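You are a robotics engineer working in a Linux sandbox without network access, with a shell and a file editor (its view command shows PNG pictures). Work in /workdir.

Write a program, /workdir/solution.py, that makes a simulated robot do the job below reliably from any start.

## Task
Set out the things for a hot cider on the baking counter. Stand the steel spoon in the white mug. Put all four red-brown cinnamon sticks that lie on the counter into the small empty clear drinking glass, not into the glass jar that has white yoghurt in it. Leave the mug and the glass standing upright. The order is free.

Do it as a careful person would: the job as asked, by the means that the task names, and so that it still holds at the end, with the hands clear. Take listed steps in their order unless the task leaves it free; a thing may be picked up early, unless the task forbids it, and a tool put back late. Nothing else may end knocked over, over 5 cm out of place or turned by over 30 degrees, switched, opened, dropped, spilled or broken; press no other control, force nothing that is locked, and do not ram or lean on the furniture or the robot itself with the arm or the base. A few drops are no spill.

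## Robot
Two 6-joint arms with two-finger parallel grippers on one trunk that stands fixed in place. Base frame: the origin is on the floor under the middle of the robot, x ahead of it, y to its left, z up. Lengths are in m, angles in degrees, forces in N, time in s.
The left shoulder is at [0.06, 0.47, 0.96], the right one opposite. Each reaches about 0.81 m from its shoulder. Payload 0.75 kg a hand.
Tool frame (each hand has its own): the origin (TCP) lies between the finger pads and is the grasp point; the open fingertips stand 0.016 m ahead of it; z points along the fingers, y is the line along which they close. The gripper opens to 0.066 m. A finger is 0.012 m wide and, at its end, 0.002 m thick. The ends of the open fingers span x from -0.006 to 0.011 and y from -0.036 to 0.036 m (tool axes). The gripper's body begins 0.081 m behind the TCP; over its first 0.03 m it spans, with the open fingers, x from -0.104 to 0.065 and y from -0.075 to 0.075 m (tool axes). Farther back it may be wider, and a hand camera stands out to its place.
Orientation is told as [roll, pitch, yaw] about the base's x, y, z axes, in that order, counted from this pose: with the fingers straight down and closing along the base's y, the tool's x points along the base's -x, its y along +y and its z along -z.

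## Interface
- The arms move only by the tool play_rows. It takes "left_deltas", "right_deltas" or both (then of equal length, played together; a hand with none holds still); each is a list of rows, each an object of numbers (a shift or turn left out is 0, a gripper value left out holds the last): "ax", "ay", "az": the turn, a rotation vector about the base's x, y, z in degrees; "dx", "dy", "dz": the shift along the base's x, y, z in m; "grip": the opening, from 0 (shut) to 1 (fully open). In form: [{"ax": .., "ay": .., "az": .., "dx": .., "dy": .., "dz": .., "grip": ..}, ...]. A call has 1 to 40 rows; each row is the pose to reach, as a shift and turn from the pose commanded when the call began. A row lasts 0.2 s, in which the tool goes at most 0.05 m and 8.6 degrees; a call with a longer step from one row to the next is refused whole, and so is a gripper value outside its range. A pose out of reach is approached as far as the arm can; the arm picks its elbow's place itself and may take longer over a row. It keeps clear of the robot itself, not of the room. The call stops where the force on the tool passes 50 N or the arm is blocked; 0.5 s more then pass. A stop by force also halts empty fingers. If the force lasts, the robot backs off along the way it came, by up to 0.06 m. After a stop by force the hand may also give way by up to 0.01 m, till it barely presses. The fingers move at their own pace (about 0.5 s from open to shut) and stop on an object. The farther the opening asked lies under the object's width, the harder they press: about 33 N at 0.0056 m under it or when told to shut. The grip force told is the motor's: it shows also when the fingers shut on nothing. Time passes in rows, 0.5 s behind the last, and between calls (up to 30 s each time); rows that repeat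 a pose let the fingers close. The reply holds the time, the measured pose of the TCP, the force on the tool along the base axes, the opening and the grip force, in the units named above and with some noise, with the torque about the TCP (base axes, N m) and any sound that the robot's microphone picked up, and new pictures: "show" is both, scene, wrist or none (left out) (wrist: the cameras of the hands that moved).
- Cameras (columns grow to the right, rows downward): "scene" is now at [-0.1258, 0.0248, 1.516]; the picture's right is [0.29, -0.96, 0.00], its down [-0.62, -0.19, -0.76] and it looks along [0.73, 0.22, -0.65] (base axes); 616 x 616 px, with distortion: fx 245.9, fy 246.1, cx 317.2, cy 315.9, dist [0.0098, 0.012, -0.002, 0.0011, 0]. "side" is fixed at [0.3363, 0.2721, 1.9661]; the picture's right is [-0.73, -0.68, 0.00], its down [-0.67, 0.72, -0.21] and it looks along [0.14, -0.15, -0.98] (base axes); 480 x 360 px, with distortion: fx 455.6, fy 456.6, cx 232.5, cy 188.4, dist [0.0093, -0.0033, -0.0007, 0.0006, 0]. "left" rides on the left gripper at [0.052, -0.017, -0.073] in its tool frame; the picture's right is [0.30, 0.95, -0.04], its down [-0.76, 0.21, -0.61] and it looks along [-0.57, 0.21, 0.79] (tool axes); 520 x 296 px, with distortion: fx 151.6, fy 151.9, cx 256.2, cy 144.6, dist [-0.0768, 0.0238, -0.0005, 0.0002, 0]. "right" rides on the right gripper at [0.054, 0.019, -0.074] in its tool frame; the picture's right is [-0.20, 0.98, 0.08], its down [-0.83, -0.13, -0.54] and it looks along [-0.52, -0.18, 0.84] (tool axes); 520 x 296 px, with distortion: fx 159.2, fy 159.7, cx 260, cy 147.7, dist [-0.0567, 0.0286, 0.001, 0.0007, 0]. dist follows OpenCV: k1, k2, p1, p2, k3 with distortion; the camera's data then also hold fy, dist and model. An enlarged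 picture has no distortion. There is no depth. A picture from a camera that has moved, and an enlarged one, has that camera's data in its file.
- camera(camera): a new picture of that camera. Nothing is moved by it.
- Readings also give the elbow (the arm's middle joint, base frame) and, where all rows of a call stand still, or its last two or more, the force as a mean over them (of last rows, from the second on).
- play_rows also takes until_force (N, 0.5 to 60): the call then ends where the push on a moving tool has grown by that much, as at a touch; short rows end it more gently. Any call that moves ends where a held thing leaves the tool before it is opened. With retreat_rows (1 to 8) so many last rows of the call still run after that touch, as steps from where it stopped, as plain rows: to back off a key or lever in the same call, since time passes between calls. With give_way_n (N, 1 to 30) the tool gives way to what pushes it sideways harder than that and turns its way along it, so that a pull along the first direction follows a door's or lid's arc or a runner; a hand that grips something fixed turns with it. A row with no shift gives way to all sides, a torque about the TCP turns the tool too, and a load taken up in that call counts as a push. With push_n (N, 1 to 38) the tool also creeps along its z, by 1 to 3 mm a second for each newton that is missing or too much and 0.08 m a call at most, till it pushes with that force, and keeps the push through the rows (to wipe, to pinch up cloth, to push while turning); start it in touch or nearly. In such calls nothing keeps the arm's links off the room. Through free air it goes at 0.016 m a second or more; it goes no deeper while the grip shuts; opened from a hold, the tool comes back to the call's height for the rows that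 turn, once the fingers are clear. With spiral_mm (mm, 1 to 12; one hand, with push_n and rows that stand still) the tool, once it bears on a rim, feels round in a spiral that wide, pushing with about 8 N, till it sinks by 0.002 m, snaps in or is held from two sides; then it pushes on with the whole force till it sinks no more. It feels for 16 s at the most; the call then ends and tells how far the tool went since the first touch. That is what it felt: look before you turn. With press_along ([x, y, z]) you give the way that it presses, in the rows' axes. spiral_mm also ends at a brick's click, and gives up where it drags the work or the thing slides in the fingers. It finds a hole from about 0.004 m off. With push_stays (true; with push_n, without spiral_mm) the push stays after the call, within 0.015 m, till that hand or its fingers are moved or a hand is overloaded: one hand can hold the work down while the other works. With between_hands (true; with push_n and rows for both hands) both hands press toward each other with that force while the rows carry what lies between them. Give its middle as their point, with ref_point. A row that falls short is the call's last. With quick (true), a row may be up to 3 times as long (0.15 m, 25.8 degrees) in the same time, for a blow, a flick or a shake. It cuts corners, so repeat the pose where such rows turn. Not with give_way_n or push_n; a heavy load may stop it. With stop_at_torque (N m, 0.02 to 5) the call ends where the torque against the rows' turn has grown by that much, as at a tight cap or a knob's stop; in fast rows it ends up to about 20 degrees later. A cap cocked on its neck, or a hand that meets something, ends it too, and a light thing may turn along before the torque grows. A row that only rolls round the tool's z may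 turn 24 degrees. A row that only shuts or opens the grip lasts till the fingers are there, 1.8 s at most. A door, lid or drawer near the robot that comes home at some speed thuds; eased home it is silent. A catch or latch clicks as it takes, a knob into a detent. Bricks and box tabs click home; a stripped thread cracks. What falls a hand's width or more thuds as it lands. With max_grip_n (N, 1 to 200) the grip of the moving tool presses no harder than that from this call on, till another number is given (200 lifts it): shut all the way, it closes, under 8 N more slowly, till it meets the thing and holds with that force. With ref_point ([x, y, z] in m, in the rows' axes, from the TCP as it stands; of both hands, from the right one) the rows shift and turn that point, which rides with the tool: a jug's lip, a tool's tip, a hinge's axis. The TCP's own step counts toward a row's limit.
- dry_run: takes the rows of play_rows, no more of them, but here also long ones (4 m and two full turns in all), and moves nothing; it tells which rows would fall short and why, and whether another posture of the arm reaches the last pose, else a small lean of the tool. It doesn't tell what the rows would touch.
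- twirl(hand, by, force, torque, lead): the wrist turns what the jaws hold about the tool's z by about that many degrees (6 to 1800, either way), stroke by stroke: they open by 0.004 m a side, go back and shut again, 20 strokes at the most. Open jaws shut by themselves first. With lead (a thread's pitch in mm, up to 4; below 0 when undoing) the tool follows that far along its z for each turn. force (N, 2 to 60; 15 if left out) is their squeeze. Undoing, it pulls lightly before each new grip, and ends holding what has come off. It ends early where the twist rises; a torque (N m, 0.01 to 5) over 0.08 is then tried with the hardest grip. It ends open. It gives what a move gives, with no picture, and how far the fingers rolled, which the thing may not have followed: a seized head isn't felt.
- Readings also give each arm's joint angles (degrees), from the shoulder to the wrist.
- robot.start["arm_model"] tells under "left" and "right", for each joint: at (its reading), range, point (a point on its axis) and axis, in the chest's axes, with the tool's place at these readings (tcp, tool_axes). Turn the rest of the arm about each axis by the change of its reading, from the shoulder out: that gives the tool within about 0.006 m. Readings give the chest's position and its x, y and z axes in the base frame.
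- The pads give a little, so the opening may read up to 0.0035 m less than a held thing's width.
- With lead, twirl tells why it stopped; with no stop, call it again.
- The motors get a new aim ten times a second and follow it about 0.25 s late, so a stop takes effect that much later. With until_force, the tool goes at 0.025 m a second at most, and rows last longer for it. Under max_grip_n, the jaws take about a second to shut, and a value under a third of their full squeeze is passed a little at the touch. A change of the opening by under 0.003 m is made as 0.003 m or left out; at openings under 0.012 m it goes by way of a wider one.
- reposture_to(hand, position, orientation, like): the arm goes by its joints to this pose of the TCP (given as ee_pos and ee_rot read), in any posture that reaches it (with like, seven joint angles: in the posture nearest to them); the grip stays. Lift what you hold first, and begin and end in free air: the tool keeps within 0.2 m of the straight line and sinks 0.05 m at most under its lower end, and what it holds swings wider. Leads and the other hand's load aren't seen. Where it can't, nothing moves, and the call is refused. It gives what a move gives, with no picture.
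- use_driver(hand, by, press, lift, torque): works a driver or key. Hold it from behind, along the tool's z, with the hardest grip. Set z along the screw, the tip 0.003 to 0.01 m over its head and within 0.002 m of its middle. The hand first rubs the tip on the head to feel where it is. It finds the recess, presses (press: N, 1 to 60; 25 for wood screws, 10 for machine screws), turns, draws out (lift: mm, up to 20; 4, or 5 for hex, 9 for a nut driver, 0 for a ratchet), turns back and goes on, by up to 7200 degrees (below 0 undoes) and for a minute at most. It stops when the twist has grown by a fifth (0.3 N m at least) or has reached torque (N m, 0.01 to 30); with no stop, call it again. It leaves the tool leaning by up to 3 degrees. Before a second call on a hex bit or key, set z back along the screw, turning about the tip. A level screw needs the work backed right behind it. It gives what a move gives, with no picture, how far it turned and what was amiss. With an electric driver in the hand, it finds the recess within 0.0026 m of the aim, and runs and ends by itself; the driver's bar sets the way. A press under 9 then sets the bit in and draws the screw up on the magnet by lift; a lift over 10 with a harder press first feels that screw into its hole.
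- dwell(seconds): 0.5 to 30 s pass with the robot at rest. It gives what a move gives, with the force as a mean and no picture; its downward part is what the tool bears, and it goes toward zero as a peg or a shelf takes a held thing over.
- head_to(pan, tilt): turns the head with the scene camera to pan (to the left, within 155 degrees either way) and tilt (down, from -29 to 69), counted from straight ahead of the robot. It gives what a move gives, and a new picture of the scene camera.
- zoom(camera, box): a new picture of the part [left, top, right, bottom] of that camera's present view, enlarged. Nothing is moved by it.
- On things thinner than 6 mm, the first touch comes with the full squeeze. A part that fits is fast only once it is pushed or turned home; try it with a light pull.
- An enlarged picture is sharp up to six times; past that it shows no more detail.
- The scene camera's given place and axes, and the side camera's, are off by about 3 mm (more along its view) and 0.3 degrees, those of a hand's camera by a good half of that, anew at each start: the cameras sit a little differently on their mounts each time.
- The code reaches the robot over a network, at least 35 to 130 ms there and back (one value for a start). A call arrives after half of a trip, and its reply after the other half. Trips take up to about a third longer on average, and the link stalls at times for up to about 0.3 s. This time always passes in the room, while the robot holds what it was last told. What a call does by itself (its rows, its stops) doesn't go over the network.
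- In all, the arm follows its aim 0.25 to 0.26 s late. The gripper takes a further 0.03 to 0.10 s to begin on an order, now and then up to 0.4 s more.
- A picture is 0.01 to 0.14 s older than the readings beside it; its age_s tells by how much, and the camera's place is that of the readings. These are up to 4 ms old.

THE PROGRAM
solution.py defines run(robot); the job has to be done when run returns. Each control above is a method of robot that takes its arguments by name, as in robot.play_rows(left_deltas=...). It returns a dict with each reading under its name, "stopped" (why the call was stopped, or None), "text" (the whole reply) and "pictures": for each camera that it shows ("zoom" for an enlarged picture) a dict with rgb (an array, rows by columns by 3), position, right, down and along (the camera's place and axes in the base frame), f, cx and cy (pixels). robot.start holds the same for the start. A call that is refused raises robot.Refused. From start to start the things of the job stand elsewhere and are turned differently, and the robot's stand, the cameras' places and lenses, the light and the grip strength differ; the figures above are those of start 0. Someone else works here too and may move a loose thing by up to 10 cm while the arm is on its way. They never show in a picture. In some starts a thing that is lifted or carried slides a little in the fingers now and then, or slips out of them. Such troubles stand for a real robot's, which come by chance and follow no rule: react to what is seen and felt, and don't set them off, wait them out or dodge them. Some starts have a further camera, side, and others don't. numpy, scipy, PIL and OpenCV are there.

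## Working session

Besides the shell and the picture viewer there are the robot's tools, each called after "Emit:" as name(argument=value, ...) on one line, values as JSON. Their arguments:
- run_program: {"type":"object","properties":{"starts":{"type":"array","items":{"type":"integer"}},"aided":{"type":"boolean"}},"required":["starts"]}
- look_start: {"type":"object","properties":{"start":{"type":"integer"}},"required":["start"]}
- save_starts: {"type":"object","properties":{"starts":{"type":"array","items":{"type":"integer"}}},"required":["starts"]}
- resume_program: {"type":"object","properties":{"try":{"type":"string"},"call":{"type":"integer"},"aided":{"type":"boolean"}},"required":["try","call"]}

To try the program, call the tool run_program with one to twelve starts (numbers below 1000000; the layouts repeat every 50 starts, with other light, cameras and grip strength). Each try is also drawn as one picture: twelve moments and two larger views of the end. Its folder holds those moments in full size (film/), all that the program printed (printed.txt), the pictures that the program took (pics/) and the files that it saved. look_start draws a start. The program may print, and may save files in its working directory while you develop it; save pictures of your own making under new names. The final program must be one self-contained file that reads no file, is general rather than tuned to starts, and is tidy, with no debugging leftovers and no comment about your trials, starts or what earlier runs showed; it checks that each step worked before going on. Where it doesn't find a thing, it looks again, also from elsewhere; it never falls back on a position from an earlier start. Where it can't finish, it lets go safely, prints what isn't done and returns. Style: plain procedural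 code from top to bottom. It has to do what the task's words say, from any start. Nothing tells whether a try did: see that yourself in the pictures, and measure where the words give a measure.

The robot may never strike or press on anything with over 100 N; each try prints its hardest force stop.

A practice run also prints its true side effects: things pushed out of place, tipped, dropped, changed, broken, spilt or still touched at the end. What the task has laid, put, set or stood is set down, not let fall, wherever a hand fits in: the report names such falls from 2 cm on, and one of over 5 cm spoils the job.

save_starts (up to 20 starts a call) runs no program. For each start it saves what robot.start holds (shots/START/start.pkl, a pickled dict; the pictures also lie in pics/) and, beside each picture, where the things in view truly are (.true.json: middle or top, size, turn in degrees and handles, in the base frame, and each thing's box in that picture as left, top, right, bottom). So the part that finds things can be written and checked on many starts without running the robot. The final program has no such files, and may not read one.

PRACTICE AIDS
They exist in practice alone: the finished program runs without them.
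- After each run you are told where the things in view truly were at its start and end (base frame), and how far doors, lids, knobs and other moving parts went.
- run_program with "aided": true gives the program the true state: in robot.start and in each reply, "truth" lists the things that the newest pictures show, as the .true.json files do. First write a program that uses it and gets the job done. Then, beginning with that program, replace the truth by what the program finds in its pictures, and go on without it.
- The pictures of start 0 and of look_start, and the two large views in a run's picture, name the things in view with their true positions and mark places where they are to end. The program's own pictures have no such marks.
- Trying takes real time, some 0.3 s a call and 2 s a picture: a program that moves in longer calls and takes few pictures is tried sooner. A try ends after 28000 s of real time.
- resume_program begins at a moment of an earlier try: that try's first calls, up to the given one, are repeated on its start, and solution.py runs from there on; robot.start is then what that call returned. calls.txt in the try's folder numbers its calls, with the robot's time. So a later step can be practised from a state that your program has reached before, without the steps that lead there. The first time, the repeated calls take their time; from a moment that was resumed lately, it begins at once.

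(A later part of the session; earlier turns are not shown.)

View /workdir/v/side.png

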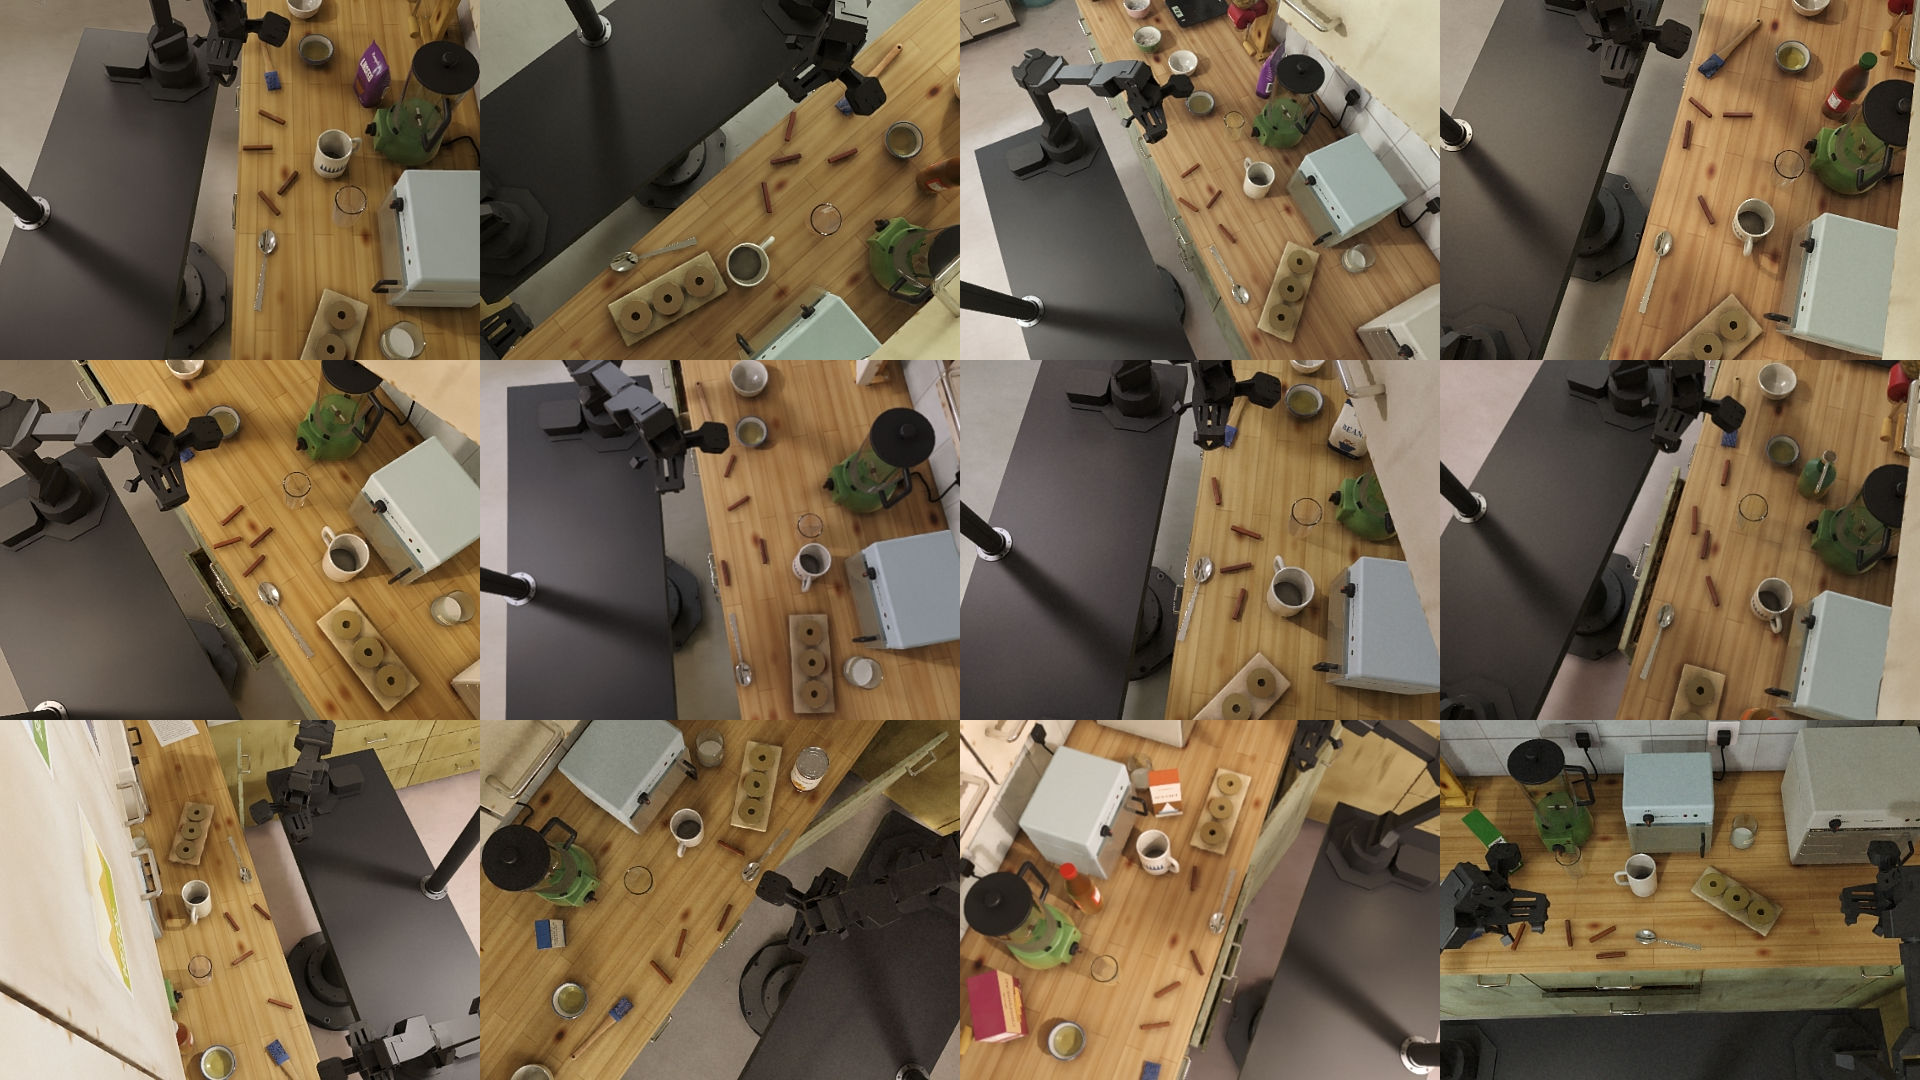

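View /workdir/v/scene.png

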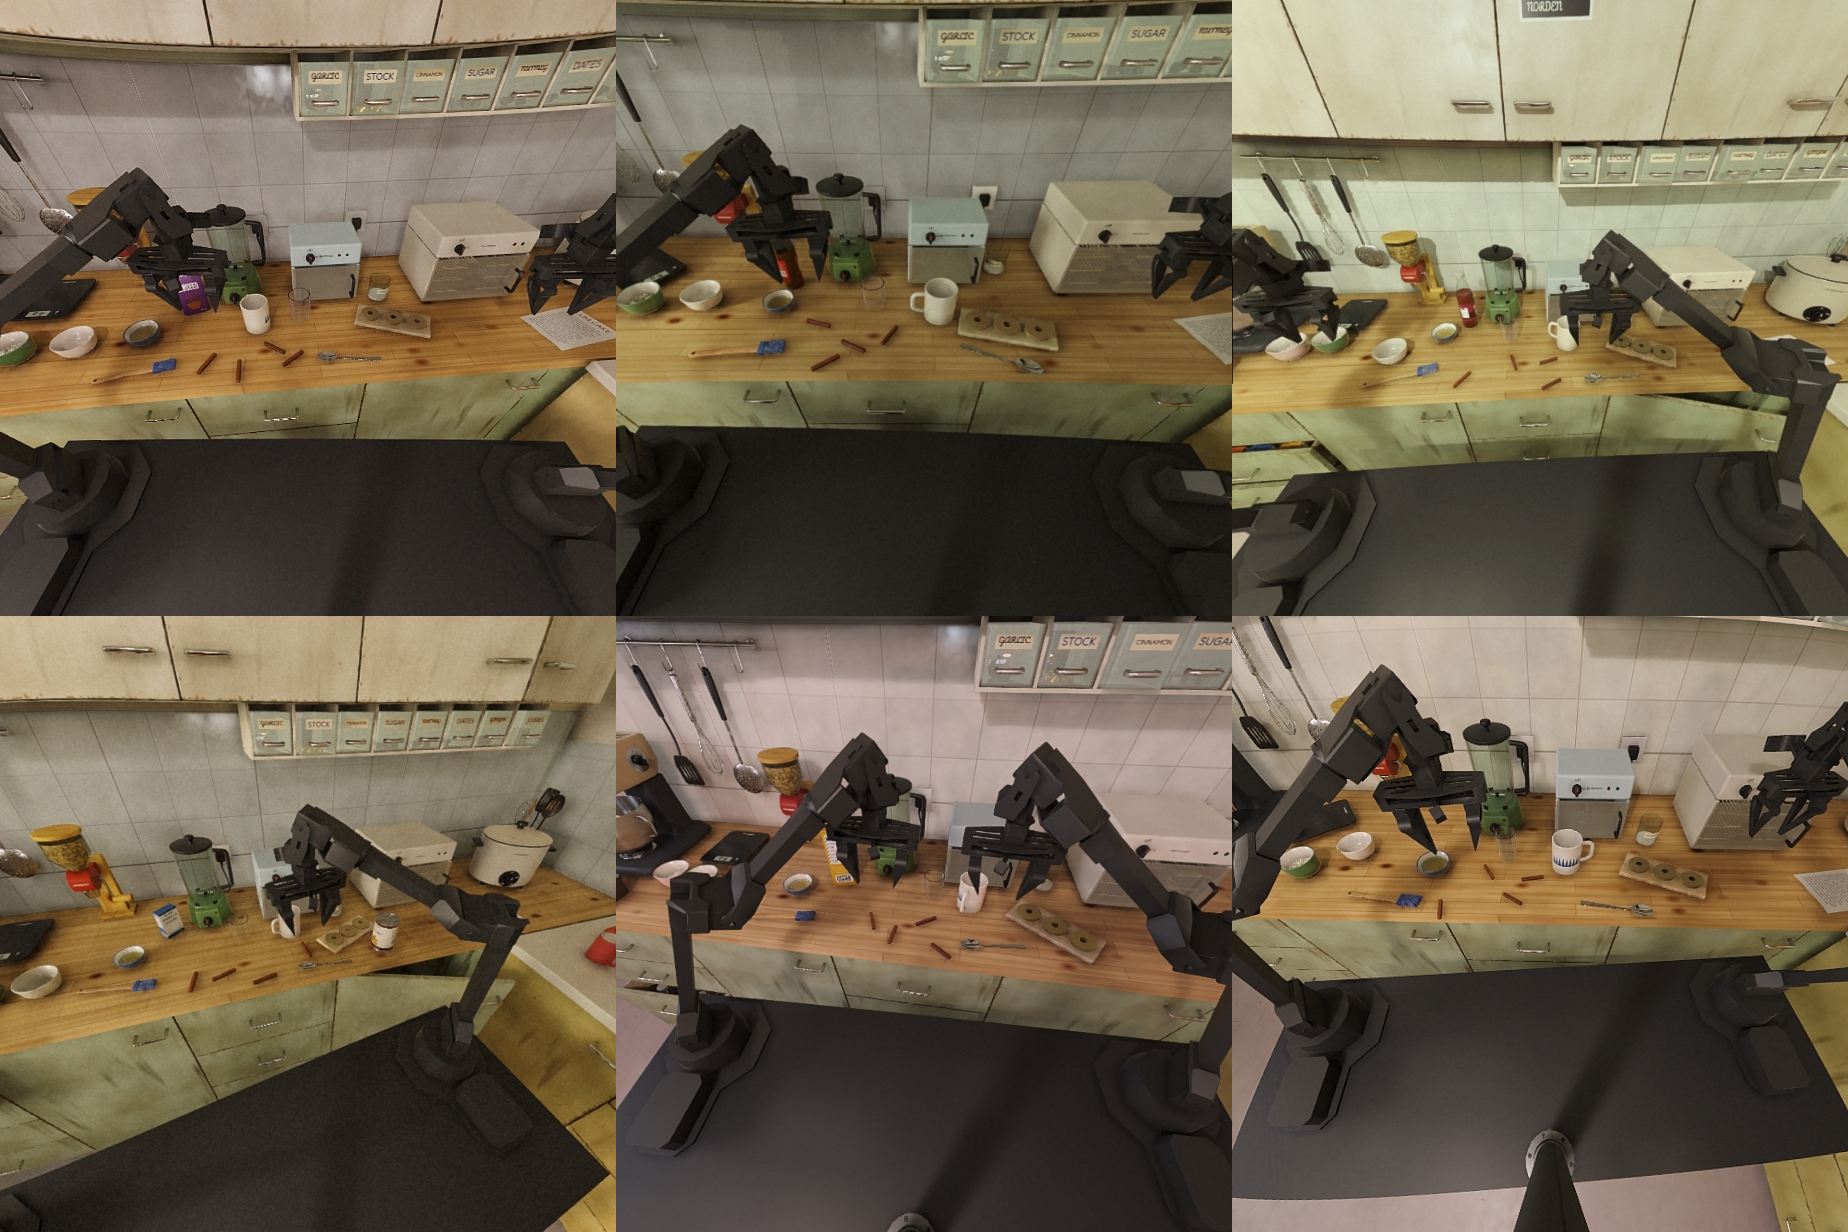

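```bash
cd /workdir; mkdir -p dev; cat > dev/base.py <<'E'
import pickle, time
import numpy as np
import cv2
from scipy.spatial.transform import Rotation as Rot

DOWN = np.diag([-1.0, 1.0, -1.0])
LOG = []
S = {}

def note(tag, r):
    S.update({k: v for k, v in r.items() if k != 'pictures'})
    d = dict(r); d['tag'] = tag
    d['pictures'] = {c: dict(p, rgb=cv2.imencode('.png', np.ascontiguousarray(p['rgb']))[1]) for c, p in r.get('pictures', {}).items()}
    LOG.append(d)
    return r

def dump():
    pickle.dump(LOG, open('log.pkl', 'wb'))

def pose(h):
    return np.array(S[h + '_ee_pos']), Rot.from_euler('xyz', S[h + '_ee_rot'], degrees=True).as_matrix() @ DOWN

def ori(az, tilt, roll=0):
    return Rot.from_euler('ZYZ', [az, 180 - tilt, roll], degrees=True).as_matrix()

def rows_to(h, p, R, grip=None, step=0.04, astep=7.5):
    p0, R0 = pose(h)
    d = np.array(p) - p0
    w = Rot.from_matrix(R @ R0.T).as_rotvec(degrees=True)
    n = int(max(1, np.ceil(np.linalg.norm(d) / step), np.ceil(np.linalg.norm(w) / astep)))
    rows = []
    for i in range(1, n + 1):
        t = i / n
        r = dict(zip(['dx', 'dy', 'dz', 'ax', 'ay', 'az'], map(float, np.r_[d * t, w * t])))
        if grip is not None: r['grip'] = grip
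        rows.append(r)
    return rows

def go(robot, h, p, R, grip=None, step=0.04, tag='go', **kw):
    r = note(tag, robot.play_rows(**{h + '_deltas': rows_to(h, p, R, grip, step)}, **kw))
    p1, R1 = pose(h)
    print(tag, h, 'err', np.round((p1 - p) * 1000, 1), np.round(Rot.from_matrix(R1 @ R.T).as_rotvec(degrees=True), 1), 'F', S[h + '_contact_force'], 'q', S[h + '_joint angles'], 'gap', S[h + '_finger_gap'], r['stopped'])
    return r
E
cat > dev/e1.py <<'E'

def run(robot):
    note('start', robot.start)
    try:
        go(robot, 'left', [0.3, 0.47, 1.2], ori(0, 0))
        r = note('head', robot.head_to(pan=5, tilt=45)); print(r['text'])
        t = time.time()
        r = note('z1', robot.zoom(camera='scene', box=[208, 208, 408, 408])); print(r['text'], time.time() - t)
        print({k: (v if k != 'rgb' else v.shape) for k, v in r['pictures']['zoom'].items()})
        r = note('z2', robot.zoom(camera='scene', box=[258, 258, 358, 358]))
        r = note('z3', robot.zoom(camera='scene', box=[208, 258, 408, 358]))
        print({k: (v if k != 'rgb' else v.shape) for k, v in r['pictures']['zoom'].items()})
        for i, roll in enumerate([0, 45, 90, 135, 170, -45, -90]):
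            r = go(robot, 'left', [0.2, 0.0, 1.25], ori(-73, 90, roll), grip=0.17)
            r = go(robot, 'left', [0.2, 0.0, 1.25], ori(-73, 90, roll), grip=0.17)
            if i == 0: print(r['text'])
            note('g%d' % i, robot.zoom(camera='scene', box=[170, 190, 370, 390]))
            if roll == 170: go(robot, 'left', [0.2, 0.0, 1.25], ori(-73, 90, 45), grip=0.17)
        go(robot, 'left', [0.2, 0.0, 1.25], ori(-73, 90, 0), grip=0.17)
        for i, (p, R, g) in enumerate([([0.33, 0.18, 1.05], ori(-45, 0), 1), ([0.33, 0.18, 1.0], ori(-45, 35), 0.5), ([0.33, 0.18, 1.0], ori(-100, 35), 0.5), ([0.33, 0.18, 1.0], ori(10, 35), 0.5), ([0.4, 0.15, 1.12], ori(-40, 45, 90), 0.17), ([0.48, 0.13, 1.08], ori(-40, 45, 170), 0.17)]):
            go(robot, 'left', p, R, g)
            go(robot, 'left', p, R, g, show='both', tag='h%d' % i)
            r = note('hz%d' % i, robot.zoom(camera='left', box=[112, 0, 408, 296]))
            print({k: (v if k != 'rgb' else v.shape) for k, v in r['pictures']['zoom'].items()})
    finally:
        dump()
E
cat dev/base.py dev/e1.py > solution.py
```

```text
(no output)
```

Emit:
run_program(starts=[2], aided=true)

```text
start 2: the program ran to its end; ended at 51 s after 46 calls; force stops 0; side effects: none; picture: runs/002_start2/film.png
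truly, at the start (base frame, m): spoon middle [0.332, -0.218, 0.907], turned -112.0 degrees; mug middle [0.475, -0.057, 0.953], turned 95.0 degrees; cinnamon stick middle [0.355, 0.147, 0.908], turned -116.0 degrees; glass middle [0.509, 0.11, 0.947], turned -55.0 degrees; cinnamon stick middle [0.431, 0.254, 0.908], turned -107.0 degrees; cinnamon stick middle [0.302, 0.205, 0.908], turned -54.0 degrees; cinnamon stick middle [0.395, 0.056, 0.908], turned -29.0 degrees; fruit dryer dial middle [0.573, -0.489, 1.106], turned to 0.0 degrees (shut 0.0, open 90.0); apple ring middle [0.415, -0.331, 0.92], turned 80.0 degrees; fruit dryer door middle [0.579, -0.584, 0.992], turned to 0.0 degrees (shut 0.0, open 110.0); apple ring middle [0.429, -0.254, 0.92], turned 80.0 degrees; apple board middle [0.429, -0.254, 0.91], turned -100.0 degrees; pastry brush middle [0.334, 0.428, 0.909], turned -82.0 degrees; oil dish middle [0.491, 0.376, 0.922], turned 59.0 degrees; apple ring middle [0.443, -0.178, 0.92], turned 80.0 degrees; blender dial middle [0.598, 0.207, 0.943], turned to 0.0 degrees (shut 0.0, open 70.0)
truly, at the end (base frame, m): spoon middle [0.332, -0.218, 0.907], turned -112.0 degrees; mug middle [0.475, -0.057, 0.953], turned 95.0 degrees; cinnamon stick middle [0.355, 0.147, 0.908], turned -116.0 degrees; glass middle [0.509, 0.11, 0.947], turned -55.0 degrees; cinnamon stick middle [0.431, 0.254, 0.908], turned -107.0 degrees; cinnamon stick middle [0.302, 0.205, 0.908], turned -54.0 degrees; cinnamon stick middle [0.395, 0.056, 0.908], turned -29.0 degrees; blender dial middle [0.598, 0.207, 0.943], turned to 0.0 degrees (shut 0.0, open 70.0); oil dish middle [0.491, 0.376, 0.922], turned 59.0 degrees; fruit dryer dial middle [0.573, -0.489, 1.106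], turned to 0.0 degrees (shut 0.0, open 90.0); pastry brush middle [0.334, 0.428, 0.909], turned -82.0 degrees; apple ring middle [0.415, -0.331, 0.92], turned 80.0 degrees; pale ale bottle middle [0.599, 0.37, 1.018], turned 130.0 degrees; blender jug middle [0.693, 0.18, 1.083], turned -88.0 degrees; blender whisk middle [0.692, 0.205, 1.006], turned to -0.0 degrees (shut 0.0, open 360.0); yoghurt maker dial middle [0.605, -0.048, 1.076], turned to 0.0 degrees (shut 0.0, open 90.0)
truly, parts that move: fruit dryer dial turns from 0 (shut) to 90 (open) degrees: 0 at the start, 0 to 0 on the way, 0 at the end; fruit dryer door turns from 0 (shut) to 110 (open) degrees: 0 at the start, 0 to 0 on the way, 0 at the end; blender dial turns from 0 (shut) to 70 (open) degrees: 0 at the start, 0 to 0 on the way, 0 at the end; top dryer tray slides from 0 (shut) to 160 (open) mm: 0 at the start, 0 to 0 on the way, 0 at the end; yoghurt maker dial turns from 0 (shut) to 90 (open) degrees: 0 at the start, 0 to 0 on the way, 0 at the end; blender whisk turns from 0 (shut) to 360 (open) degrees: -0 at the start, -0 to -0 on the way, -0 at the end
0331 None
h1 left err [ 4.4 -0.7 -9.3] [-0.5  0.3 -3.3] F [11.9, -9.1, 2.4] q [45.7, -10.0, 0.0, 121.8, -176.4, -33.3, 175.1] gap 0.0331 None
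{'position': array([0.2687, 0.2389, 1.0217]), 'right': array([ 0.6578,  0.7478, -0.0903]), 'down': array([ 0.3058, -0.1556,  0.9393]), 'along': array([ 0.6883, -0.6454, -0.331 ]), 'f': 113.5, 'cx': 244.5, 'cy': 146.8, 'age_s': 0.028, 'rgb': (295, 520, 3)}
go left err [-18.   -8.1  14.9] [-2.1 -1.7 15.1] F [-11.5, 7.5, -4.7] q [37.1, -9.3, 0.0, 117.0, -145.9, -49.8, 114.4] gap 0.0331 None
h2 left err [0.  0.5 0.4] [0.1 0.3 0.2] F [-13.2, 6.8, -4.9] q [31.3, -0.6, 0.0, 109.4, -142.9, -62.8, 96.6] gap 0.0331 None
{'position': array([0.3365, 0.2691, 1.0311]), 'right': array([ 0.9947, -0.0511, -0.0884]), 'down': array([ 0.0661, -0.3376,  0.939 ]), 'along': array([-0.0778, -0.94  , -0.3324]), 'f': 113.5, 'cx': 244.5, 'cy': 146.8, 'age_s': 0.045, 'rgb': (295, 520, 3)}
go left err [ 6.2  0.3 -7.3] [ -1.6   1.6 -57.3] F [11.7, -9.6, 1.9] q [45.0, -9.6, 0.0, 120.6, -175.1, -35.2, 175.1] gap 0.0331 None
h3 left err [ 6.2  0.2 -7.3] [ -1.5   1.6 -57.2] F [10.9, -11.3, 2.1] q [45.0, -9.6, 0.0, 120.6, -175.2, -35.2, 175.2] gap 0.0331 None
{'position': array([0.2704, 0.2386, 1.0256]), 'right': array([ 0.641 ,  0.7596, -0.11  ]), 'down': array([ 0.3351, -0.1481,  0.9305]), 'along': array([ 0.6905, -0.6333, -0.3495]), 'f': 113.5, 'cx': 244.5, 'cy': 146.8, 'age_s': 0.028, 'rgb': (295, 520, 3)}
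go left err [ -56.4   30.7 -115.7] [-30.7  42.5  54.6] F [-2.9, 0.8, -9.3] q [44.2, -9.6, 0.0, 118.3, -175.2, -37.2, 164.0] gap 0.011 None
h4 left err [-47.2  27.6 -97.6] [-27.2  37.6  46.3] F [-4.9, 3.4, -8.8] q [43.6, -9.6, 0.0, 115.3, -175.4, -38.8, 153.6] gap 0.011 None
{'position': array([0.3002, 0.2495, 1.0524]), 'right': array([0.8327, 0.5431, 0.1079]), 'down': array([ 0.0903, -0.3255,  0.9413]), 'along': array([ 0.5464, -0.7739, -0.3201]), 'f': 113.5, 'cx': 244.5, 'cy': 146.8, 'age_s': 0.021, 'rgb': (295, 520, 3)}
go left err [-104.1   41.1  -40.9] [-54.8  58.7  88.7] F [-12.0, 7.6, -6.3] q [42.0, -6.8, 0.0, 109.4, -175.4, -41.0, 127.2] gap 0.011 None
h5 left err [-87.2  34.8 -34.6] [-46.   51.1  74.3] F [-11.4, 8.2, -6.1] q [41.0, -4.1, 0.0, 105.3, -175.1, -42.3, 107.8] gap 0.011 None
{'position': array([0.3765, 0.2476, 1.0869]), 'right': array([ 0.861 , -0.0963,  0.4994]), 'down': array([-0.4814, -0.471 ,  0.7392]), 'along': array([ 0.164 , -0.8769, -0.4519]), 'f': 113.5, 'cx': 244.5, 'cy': 146.8, 'age_s': 0.026, 'rgb': (295, 520, 3)}
```

```bash
cd /workdir; ls runs/002_start2 runs/002_start2/pics | head -70 | tr '\n' ' '; cut -c1-260 runs/002_start2/printed.txt | grep -v "^right\|^left\|^chest" | head -60
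```

```text
runs/002_start2: calls.txt film film.png log.pkl pics printed.txt solution.py  runs/002_start2/pics: 000_left.json 000_left.png 000_right.json 000_right.png 000_scene.json 000_scene.png 000_side.json 000_side.png 002_scene.json 002_scene.png 003_zoom.json 003_zoom.png 004_zoom.json 004_zoom.png 005_zoom.json 005_zoom.png 009_zoom.json 009_zoom.png 012_zoom.json 012_zoom.png 016_zoom.json 016_zoom.png 019_zoom.json 019_zoom.png 023_zoom.json 023_zoom.png 028_zoom.json 028_zoom.png 031_zoom.json 031_zoom.png 036_left.json 036_left.png 036_scene.json 036_scene.png 037_zoom.json 037_zoom.png 039_left.json 039_left.png 039_scene.json 039_scene.png 040_zoom.json 040_zoom.png 042_left.json 042_left.png 042_scene.json 042_scene.png 043_zoom.json 043_zoom.png 045_left.json 045_left.png 045_scene.json 045_scene.png 046_zoom.json 046_zoom.png 048_left.json 048_left.png 048_scene.json 048_scene.png 049_zoom.json 049_zoom.png go left err [3.6 0.5 1.3] [-0.7  0.3  0.1] F [8.4, 0.0, 4.6] q [-0.7, -15.4, 0.0, 78.5, 0.8, 117.3, -0.3] gap 0.0661 None
t: 3.1
head pan, tilt: [5.1, 44.9]
3.10 times; it has an f, cx and cy of its own 0.8775599002838135
{'position': array([-0.1259,  0.0072,  1.5092]), 'right': array([ 0.0886, -0.9961,  0.    ]), 'down': array([-0.7031, -0.0626, -0.7083]), 'along': array([ 0.7055,  0.0628, -0.7059]), 'f': 927.7, 'cx': 252.1, 'cy': 290.5, 'age_s': 0.047, 'rgb': (616, 616, 3)}
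{'position': array([-0.1259,  0.0072,  1.5092]), 'right': array([ 0.0887, -0.9961,  0.    ]), 'down': array([-0.7031, -0.0626, -0.7083]), 'along': array([ 0.7055,  0.0628, -0.7059]), 'f': 927.7, 'cx': 252.1, 'cy': 290.2, 'age_s': 0.031, 'rgb': (616, 616, 3)}
go left err [ 2.5 20.2 -5.8] [2.2 3.  2.5] F [-2.3, 9.1, -2.0] q [73.8, -16.3, 0.0, 108.2, -70.1, 3.5, 72.4] gap 0.0113 None
go left err [ 0.6 15.5 -5.9] [2.  2.6 1.6] F [-3.7, 12.9, -1.2] q [73.9, -15.6, 0.0, 107.8, -76.7, 2.6, 78.6] gap 0.0113 None
t: 8.2
head pan, tilt: [5.1, 44.9]
go left err [-3.8 -1.4 -1.4] [ 0.4  0.  -0.4] F [-6.1, 11.7, -7.8] q [74.3, -12.8, 0.0, 105.9, -160.2, 2.8, 115.1] gap 0.0113 None
go left err [ 0.9 -0.2 -0.4] [-0.1  0.2 -0.2] F [-4.0, 9.7, -3.3] q [73.5, -12.8, 0.0, 105.9, -173.9, 3.0, 129.1] gap 0.0113 None
go left err [-0.4 -0.7 -0.2] [ 0.5  0.3 -0.4] F [-3.6, 10.1, -8.2] q [73.5, -12.8, 0.0, 105.5, -176.4, 2.1, 86.5] gap 0.0113 None
go left err [-0.1 -0.5  0.3] [ 0.4 -0.1 -0.4] F [-3.0, 9.6, -4.2] q [73.5, -12.8, 0.0, 105.5, -176.4, 2.2, 86.1] gap 0.0113 None
go left err [ 0.4 -0.3  2.6] [-7.8 25.  -0.3] F [-0.3, -0.3, 1.6] q [73.4, -12.8, 0.0, 105.5, -176.4, 2.9, 67.5] gap 0.0113 None
go left err [ 0.4 -0.3  2.5] [-0.2 -0.1 -0.3] F [0.6, -3.0, 5.5] q [73.4, -12.8, 0.0, 105.5, -176.4, 2.9, 41.4] gap 0.0113 None
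go left err [ 0.1 -0.3  0.9] [ 0.  -0.1 -0.3] F [1.7, -2.8, 4.2] q [73.5, -12.8, 0.0, 105.7, -176.4, 2.9, 6.2] gap 0.0113 None
go left err [ 0.1 -0.3  0.8] [ 0.1 -0.3 -0.3] F [0.9, -3.3, 3.9] q [73.5, -12.8, 0.0, 105.7, -176.3, 2.8, 6.0] gap 0.0113 None
go left err [ 1.3 -2.4 -6. ] [1.6 0.  0.8] F [5.0, -6.4, 2.9] q [74.1, -12.4, 0.0, 105.5, -127.7, 2.5, 82.2] gap 0.0113 None
go left err [ 0.  -3.1 -6.9] [1.7 0.5 1.1] F [3.2, -10.8, -0.9] q [74.6, -12.3, 0.0, 105.4, -117.1, 3.0, 162.2] gap 0.0113 None
go left err [-1.6 -1.8 -3.7] [0.9 1.1 0.9] F [-0.3, -7.2, -1.4] q [74.7, -12.6, 0.0, 105.5, -122.3, 3.0, 168.2] gap 0.0113 None
go left err [ 0.6 -0.3 -3.5] [  6.3 -13.9   1. ] F [-2.7, -1.4, -1.3] q [74.5, -12.8, 0.0, 105.2, -101.5, 2.8, 176.4] gap 0.0113 None
go left err [-0.6 -0.5  1.8] [ 2.7 -3.1  0.9] F [-1.8, -1.9, -1.5] q [74.5, -12.8, 0.0, 104.4, -89.3, 2.4, 175.5] gap 0.0113 None
go left err [-0.8 -0.   5.7] [-14.7  52.5   0.1] F [-1.5, -7.2, -0.9] q [73.5, -13.0, 0.0, 104.1, -101.7, -0.1, 156.1] gap 0.0113 None
go left err [-0.8 11.1 17.6] [-3.8  1.7 -3.4] F [-10.4, 11.7, -9.6] q [44.0, 4.5, 0.0, 83.1, -176.0, -91.1, 175.7] gap 0.0661 None
h0 left err [ 1.8 10.   9.5] [-2.7  2.4 -3.4] F [-7.9, 9.5, -4.8] q [44.0, 5.9, 0.0, 82.9, -176.4, -91.3, 175.7] gap 0.0661 None
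{'position': array([0.2917, 0.2277, 1.1354]), 'right': array([ 0.641 ,  0.7652, -0.0587]), 'down': array([ 0.6455, -0.4963,  0.5805]), 'along': array([ 0.4151, -0.41  , -0.8121]), 'f': 113.5, 'cx': 244.5, 'cy': 146.8, 'age_s': 0.046, 'rgb': (295, 520, 3)}
go left err [  6.8  -2.3 -18.1] [ 1.4  2.4 -3.2] F [12.6, -8.8, 2.3] q [45.5, -7.7, 0.0, 120.1, -176.4, -35.4, 175.2] gap 0.0331 None
h1 left err [ 4.4 -0.7 -9.3] [-0.5  0.3 -3.3] F [11.9, -9.1, 2.4] q [45.7, -10.0, 0.0, 121.8, -176.4, -33.3, 175.1] gap 0.0331 None
{'position': array([0.2687, 0.2389, 1.0217]), 'right': array([ 0.6578,  0.7478, -0.0903]), 'down': array([ 0.3058, -0.1556,  0.9393]), 'along': array([ 0.6883, -0.6454, -0.331 ]), 'f': 113.5, 'cx': 244.5, 'cy': 146.8, 'age_s': 0.028, 'rgb': (295, 520, 3)}
go left err [-18.   -8.1  14.9] [-2.1 -1.7 15.1] F [-11.5, 7.5, -4.7] q [37.1, -9.3, 0.0, 117.0, -145.9, -49.8, 114.4] gap 0.0331 None
h2 left err [0.  0.5 0.4] [0.1 0.3 0.2] F [-13.2, 6.8, -4.9] q [31.3, -0.6, 0.0, 109.4, -142.9, -62.8, 96.6] gap 0.0331 None
{'position': array([0.3365, 0.2691, 1.0311]), 'right': array([ 0.9947, -0.0511, -0.0884]), 'down': array([ 0.0661, -0.3376,  0.939 ]), 'along': array([-0.0778, -0.94  , -0.3324]), 'f': 113.5, 'cx': 244.5, 'cy': 146.8, 'age_s': 0.045, 'rgb': (295, 520, 3)}
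go left err [ 6.2  0.3 -7.3] [ -1.6   1.6 -57.3] F [11.7, -9.6, 1.9] q [45.0, -9.6, 0.0, 120.6, -175.1, -35.2, 175.1] gap 0.0331 None
h3 left err [ 6.2  0.2 -7.3] [ -1.5   1.6 -57.2] F [10.9, -11.3, 2.1] q [45.0, -9.6, 0.0, 120.6, -175.2, -35.2, 175.2] gap 0.0331 None
{'position': array([0.2704, 0.2386, 1.0256]), 'right': array([ 0.641 ,  0.7596, -0.11  ]), 'down': array([ 0.3351, -0.1481,  0.9305]), 'along': array([ 0.6905, -0.6333, -0.3495]), 'f': 113.5, 'cx': 244.5, 'cy': 146.8, 'age_s': 0.028, 'rgb': (295, 520, 3)}
go left err [ -56.4   30.7 -115.7] [-30.7  42.5  54.6] F [-2.9, 0.8, -9.3] q [44.2, -9.6, 0.0, 118.3, -175.2, -37.2, 164.0] gap 0.011 None
h4 left err [-47.2  27.6 -97.6] [-27.2  37.6  46.3] F [-4.9, 3.4, -8.8] q [43.6, -9.6, 0.0, 115.3, -175.4, -38.8, 153.6] gap 0.011 None
{'position': array([0.3002, 0.2495, 1.0524]), 'right': array([0.8327, 0.5431, 0.1079]), 'down': array([ 0.0903, -0.3255,  0.9413]), 'along': array([ 0.5464, -0.7739, -0.3201]), 'f': 113.5, 'cx': 244.5, 'cy': 146.8, 'age_s': 0.021, 'rgb': (295, 520, 3)}
go left err [-104.1   41.1  -40.9] [-54.8  58.7  88.7] F [-12.0, 7.6, -6.3] q [42.0, -6.8, 0.0, 109.4, -175.4, -41.0, 127.2] gap 0.011 None
h5 left err [-87.2  34.8 -34.6] [-46.   51.1  74.3] F [-11.4, 8.2, -6.1] q [41.0, -4.1, 0.0, 105.3, -175.1, -42.3, 107.8] gap 0.011 None
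{'position': array([0.3765, 0.2476, 1.0869]), 'right': array([ 0.861 , -0.0963,  0.4994]), 'down': array([-0.4814, -0.471 ,  0.7392]), 'along': array([ 0.164 , -0.8769, -0.4519]), 'f': 113.5, 'cx': 244.5, 'cy': 146.8, 'age_s': 0.026, 'rgb': (295, 520, 3)}
```

```bash
cd /workdir; cat > mont.py <<'E'
import sys,cv2,numpy as np
def mont(ims,cols,out,scale=1.0):
    ims=[cv2.imread(i) if isinstance(i,str) else i for i in ims]
    ims=[cv2.resize(i,None,fx=scale,fy=scale,interpolation=cv2.INTER_AREA if scale<1 else cv2.INTER_CUBIC) for i in ims]
    ims=[i if i.ndim==3 else cv2.cvtColor(i,cv2.COLOR_GRAY2BGR) for i in ims]
    h=max(i.shape[0] for i in ims);w=max(i.shape[1] for i in ims)
    rows=(len(ims)+cols-1)//cols
    m=np.zeros((rows*h,cols*w,3),np.uint8)
    for k,i in enumerate(ims):
        m[k//cols*h:k//cols*h+i.shape[0],k%cols*w:k%cols*w+i.shape[1]]=i
    cv2.imwrite(out,m)
if __name__=='__main__':
    mont(sys.argv[4:],int(sys.argv[2]),sys.argv[1],float(sys.argv[3]))
E
P=runs/002_start2/pics; python3 mont.py v/a.png 3 1 $P/003_zoom.png $P/004_zoom.png $P/009_zoom.png $P/012_zoom.png $P/016_zoom.png $P/023_zoom.png; python3 mont.py v/b.png 3 1 $P/036_left.png $P/037_zoom.png $P/039_left.png $P/042_left.png $P/048_left.png $P/049_zoom.png; grep -n "zoom\|times" runs/002_start2/printed.txt | cut -c1-300| head -3; head -12 runs/002_start2/calls.txt | cut -c1-200; cat $P/004_zoom.json
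```

```text
22:3.10 times; it has an f, cx and cy of its own 0.8775599002838135
1 2.0 s play_rows
2 3.1 s head_to
3 3.2 s zoom
4 3.2 s zoom
5 3.3 s zoom
6 7.4 s play_rows
7 8.2 s play_rows
8 8.3 s zoom
9 10.6 s play_rows
10 11.4 s play_rows
11 11.5 s zoom
12 13.4 s play_rows
{"position": [-0.1259, 0.0072, 1.5092], "right": [0.0887, -0.9961, 0.0], "down": [-0.7031, -0.0626, -0.7083], "along": [0.7055, 0.0628, -0.7059], "f": 1849.3, "cx": 195.6, "cy": 272.5, "age_s": 0.05}
```

View /workdir/v/a.png

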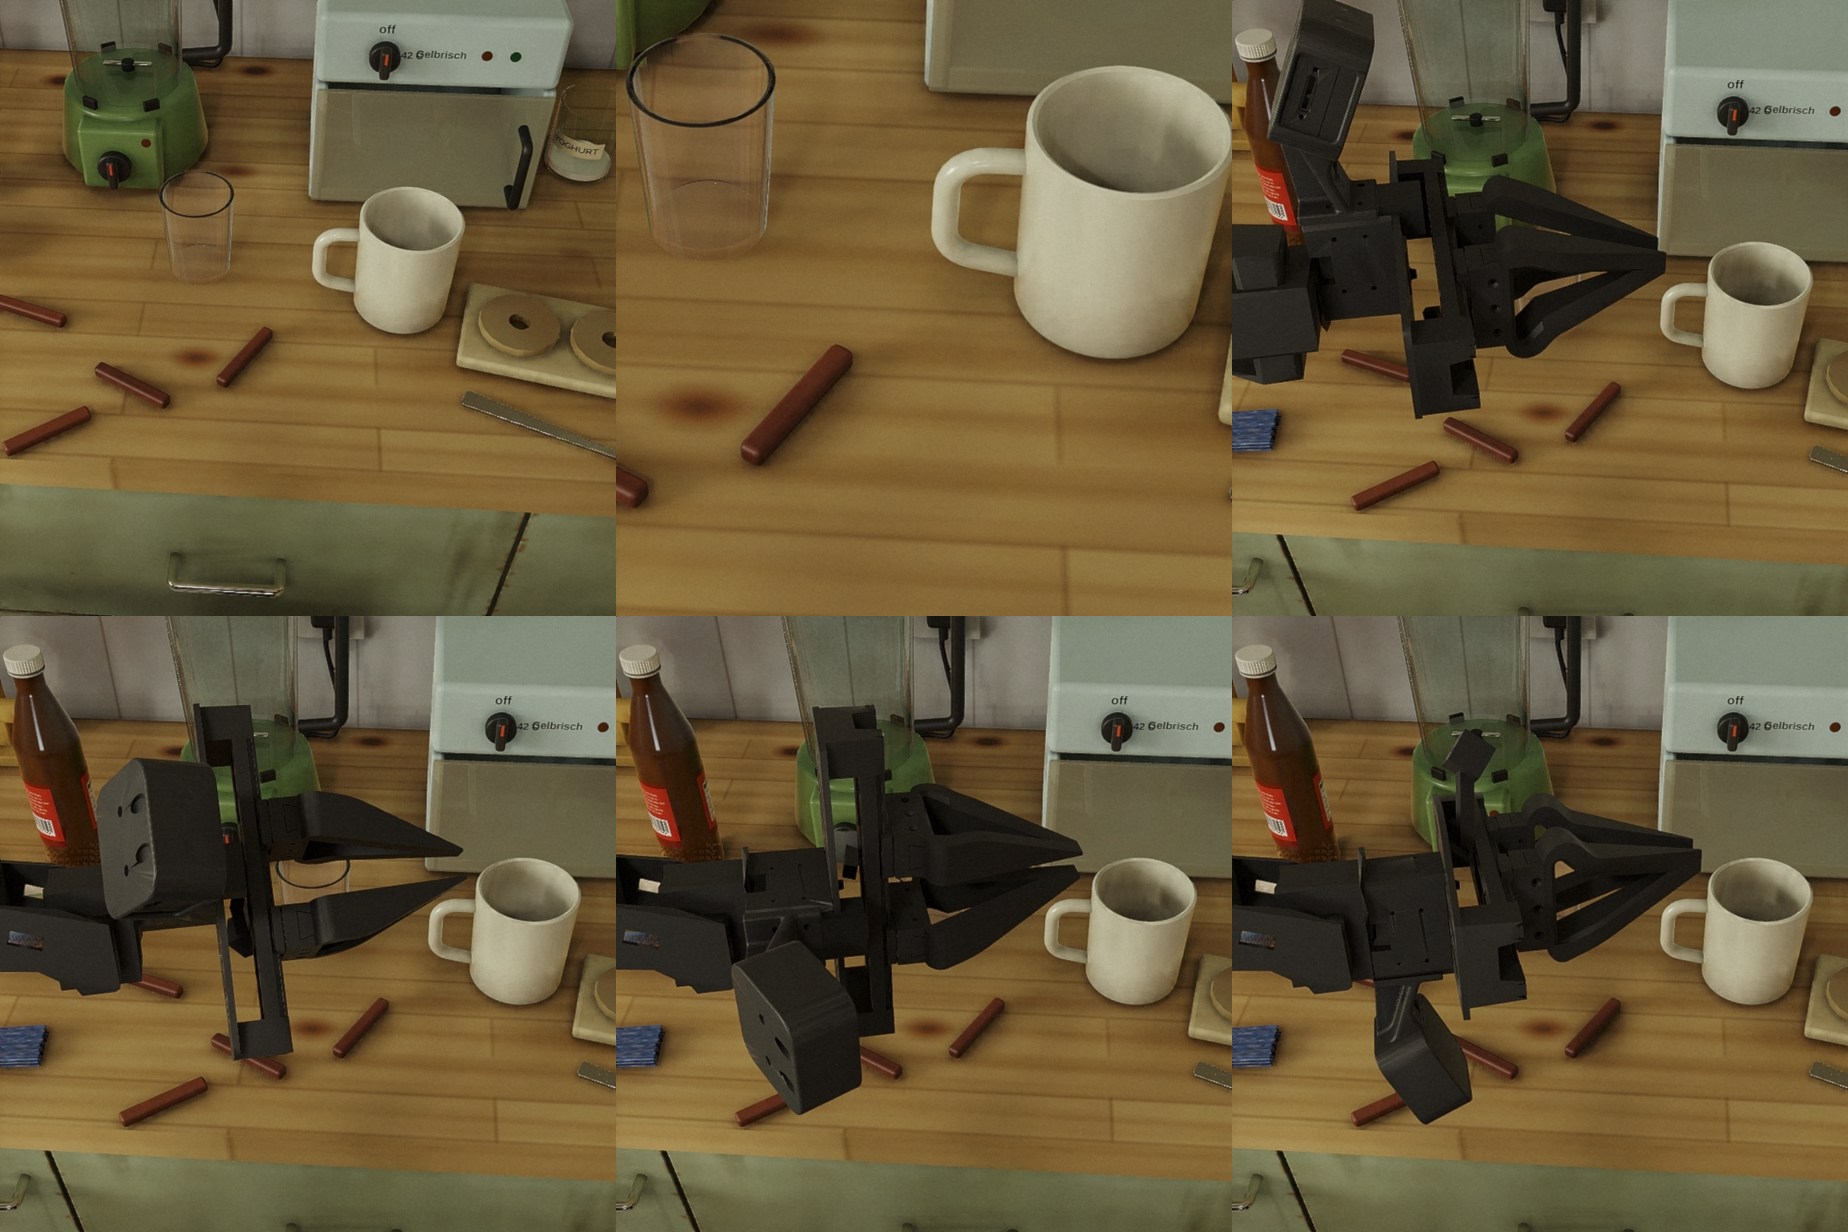

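View /workdir/v/b.png

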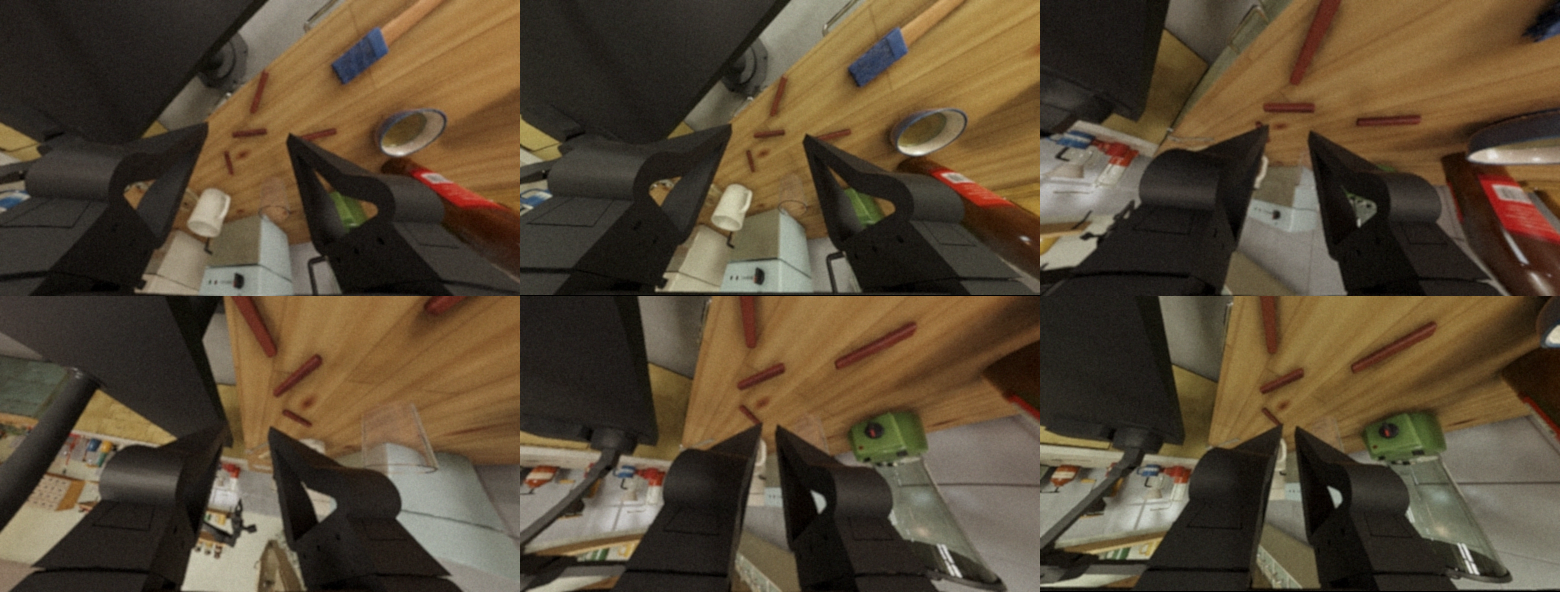

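```bash
cd /workdir; cat > lg.py <<'E'
import pickle,cv2,numpy as np,glob
from scipy.spatial.transform import Rotation as Rot
DOWN=np.diag([-1.,1,-1])
def load(run):
    if isinstance(run,int): run=glob.glob('runs/%03d_*'%run)[0]
    L=pickle.load(open(run+'/log.pkl','rb'))
    for d in L:
        for p in d.get('pictures',{}).values():
            if p['rgb'].ndim<3: p['rgb']=cv2.imdecode(p['rgb'],1)
    return L
def pose(S,h): return np.array(S[h+'_ee_pos']), Rot.from_euler('xyz',S[h+'_ee_rot'],degrees=True).as_matrix()@DOWN
def proj(c,P):
    d=np.asarray(P,float)-c['position']; z=d@c['along']; x=d@c['right']/z; y=d@c['down']/z
    if 'dist' in c:
        k1,k2,p1,p2,k3=c['dist']; r=x*x+y*y; s=1+k1*r+k2*r*r+k3*r**3
        x,y=x*s+2*p1*x*y+p2*(r+2*x*x),y*s+p1*(r+2*y*y)+2*p2*x*y
    return np.stack([c['f']*x+c['cx'],c.get('fy',c['f'])*y+c['cy']],-1)
def bgr(c): return np.ascontiguousarray(c['rgb'][:,:,::-1])
def line(im,c,P,col=(0,255,0),closed=False):
    cv2.polylines(im,[np.int32(np.clip(proj(c,P),-3000,3000)*16)],closed,col,1,cv2.LINE_AA,4)
E
python3 - <<'E'
from lg import *
from mont import mont
L=load(2); ims=[]
for d in L:
    if d['tag'] in('g0','g1','g2','g3','g4','g5'):
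        c=d['pictures']['zoom']; im=np.clip(bgr(c).astype(float)**0.7*6,0,255).astype(np.uint8); p,R=pose(d,'left'); g=d['left_finger_gap']/2
        print(d['tag'],np.round(R.T@(c['position']-p),3))
        for s in(-1,1):
            for z,xw,t in[(0.016,0.006,0.002),(-0.035,0.03,0.022)]:
                line(im,c,p+np.array([[-xw,s*g,z],[xw,s*g,z],[xw,s*(g+t),z],[-xw,s*(g+t),z]])@R.T,closed=True)
        line(im,c,p+np.array([[0,0,-0.15],[0,0,0],[0.02,0,0]])@R.T,(0,0,255))
        line(im,c,p+np.array([[0,-0.075,-0.081],[0,0.075,-0.081]])@R.T,(255,0,255))
        ims.append(im[50:550])
mont(ims,3,'v/a.png')
E
```

```text
Traceback (most recent call last):
  File "<stdin>", line 6, in <module>
  File "/workdir/lg.py", line 11, in pose
    def pose(S,h): return np.array(S[h+'_ee_pos']), Rot.from_euler('xyz',S[h+'_ee_rot'],degrees=True).as_matrix()@DOWN
                                   ~^^^^^^^^^^^^^
KeyError: 'left_ee_pos'
```

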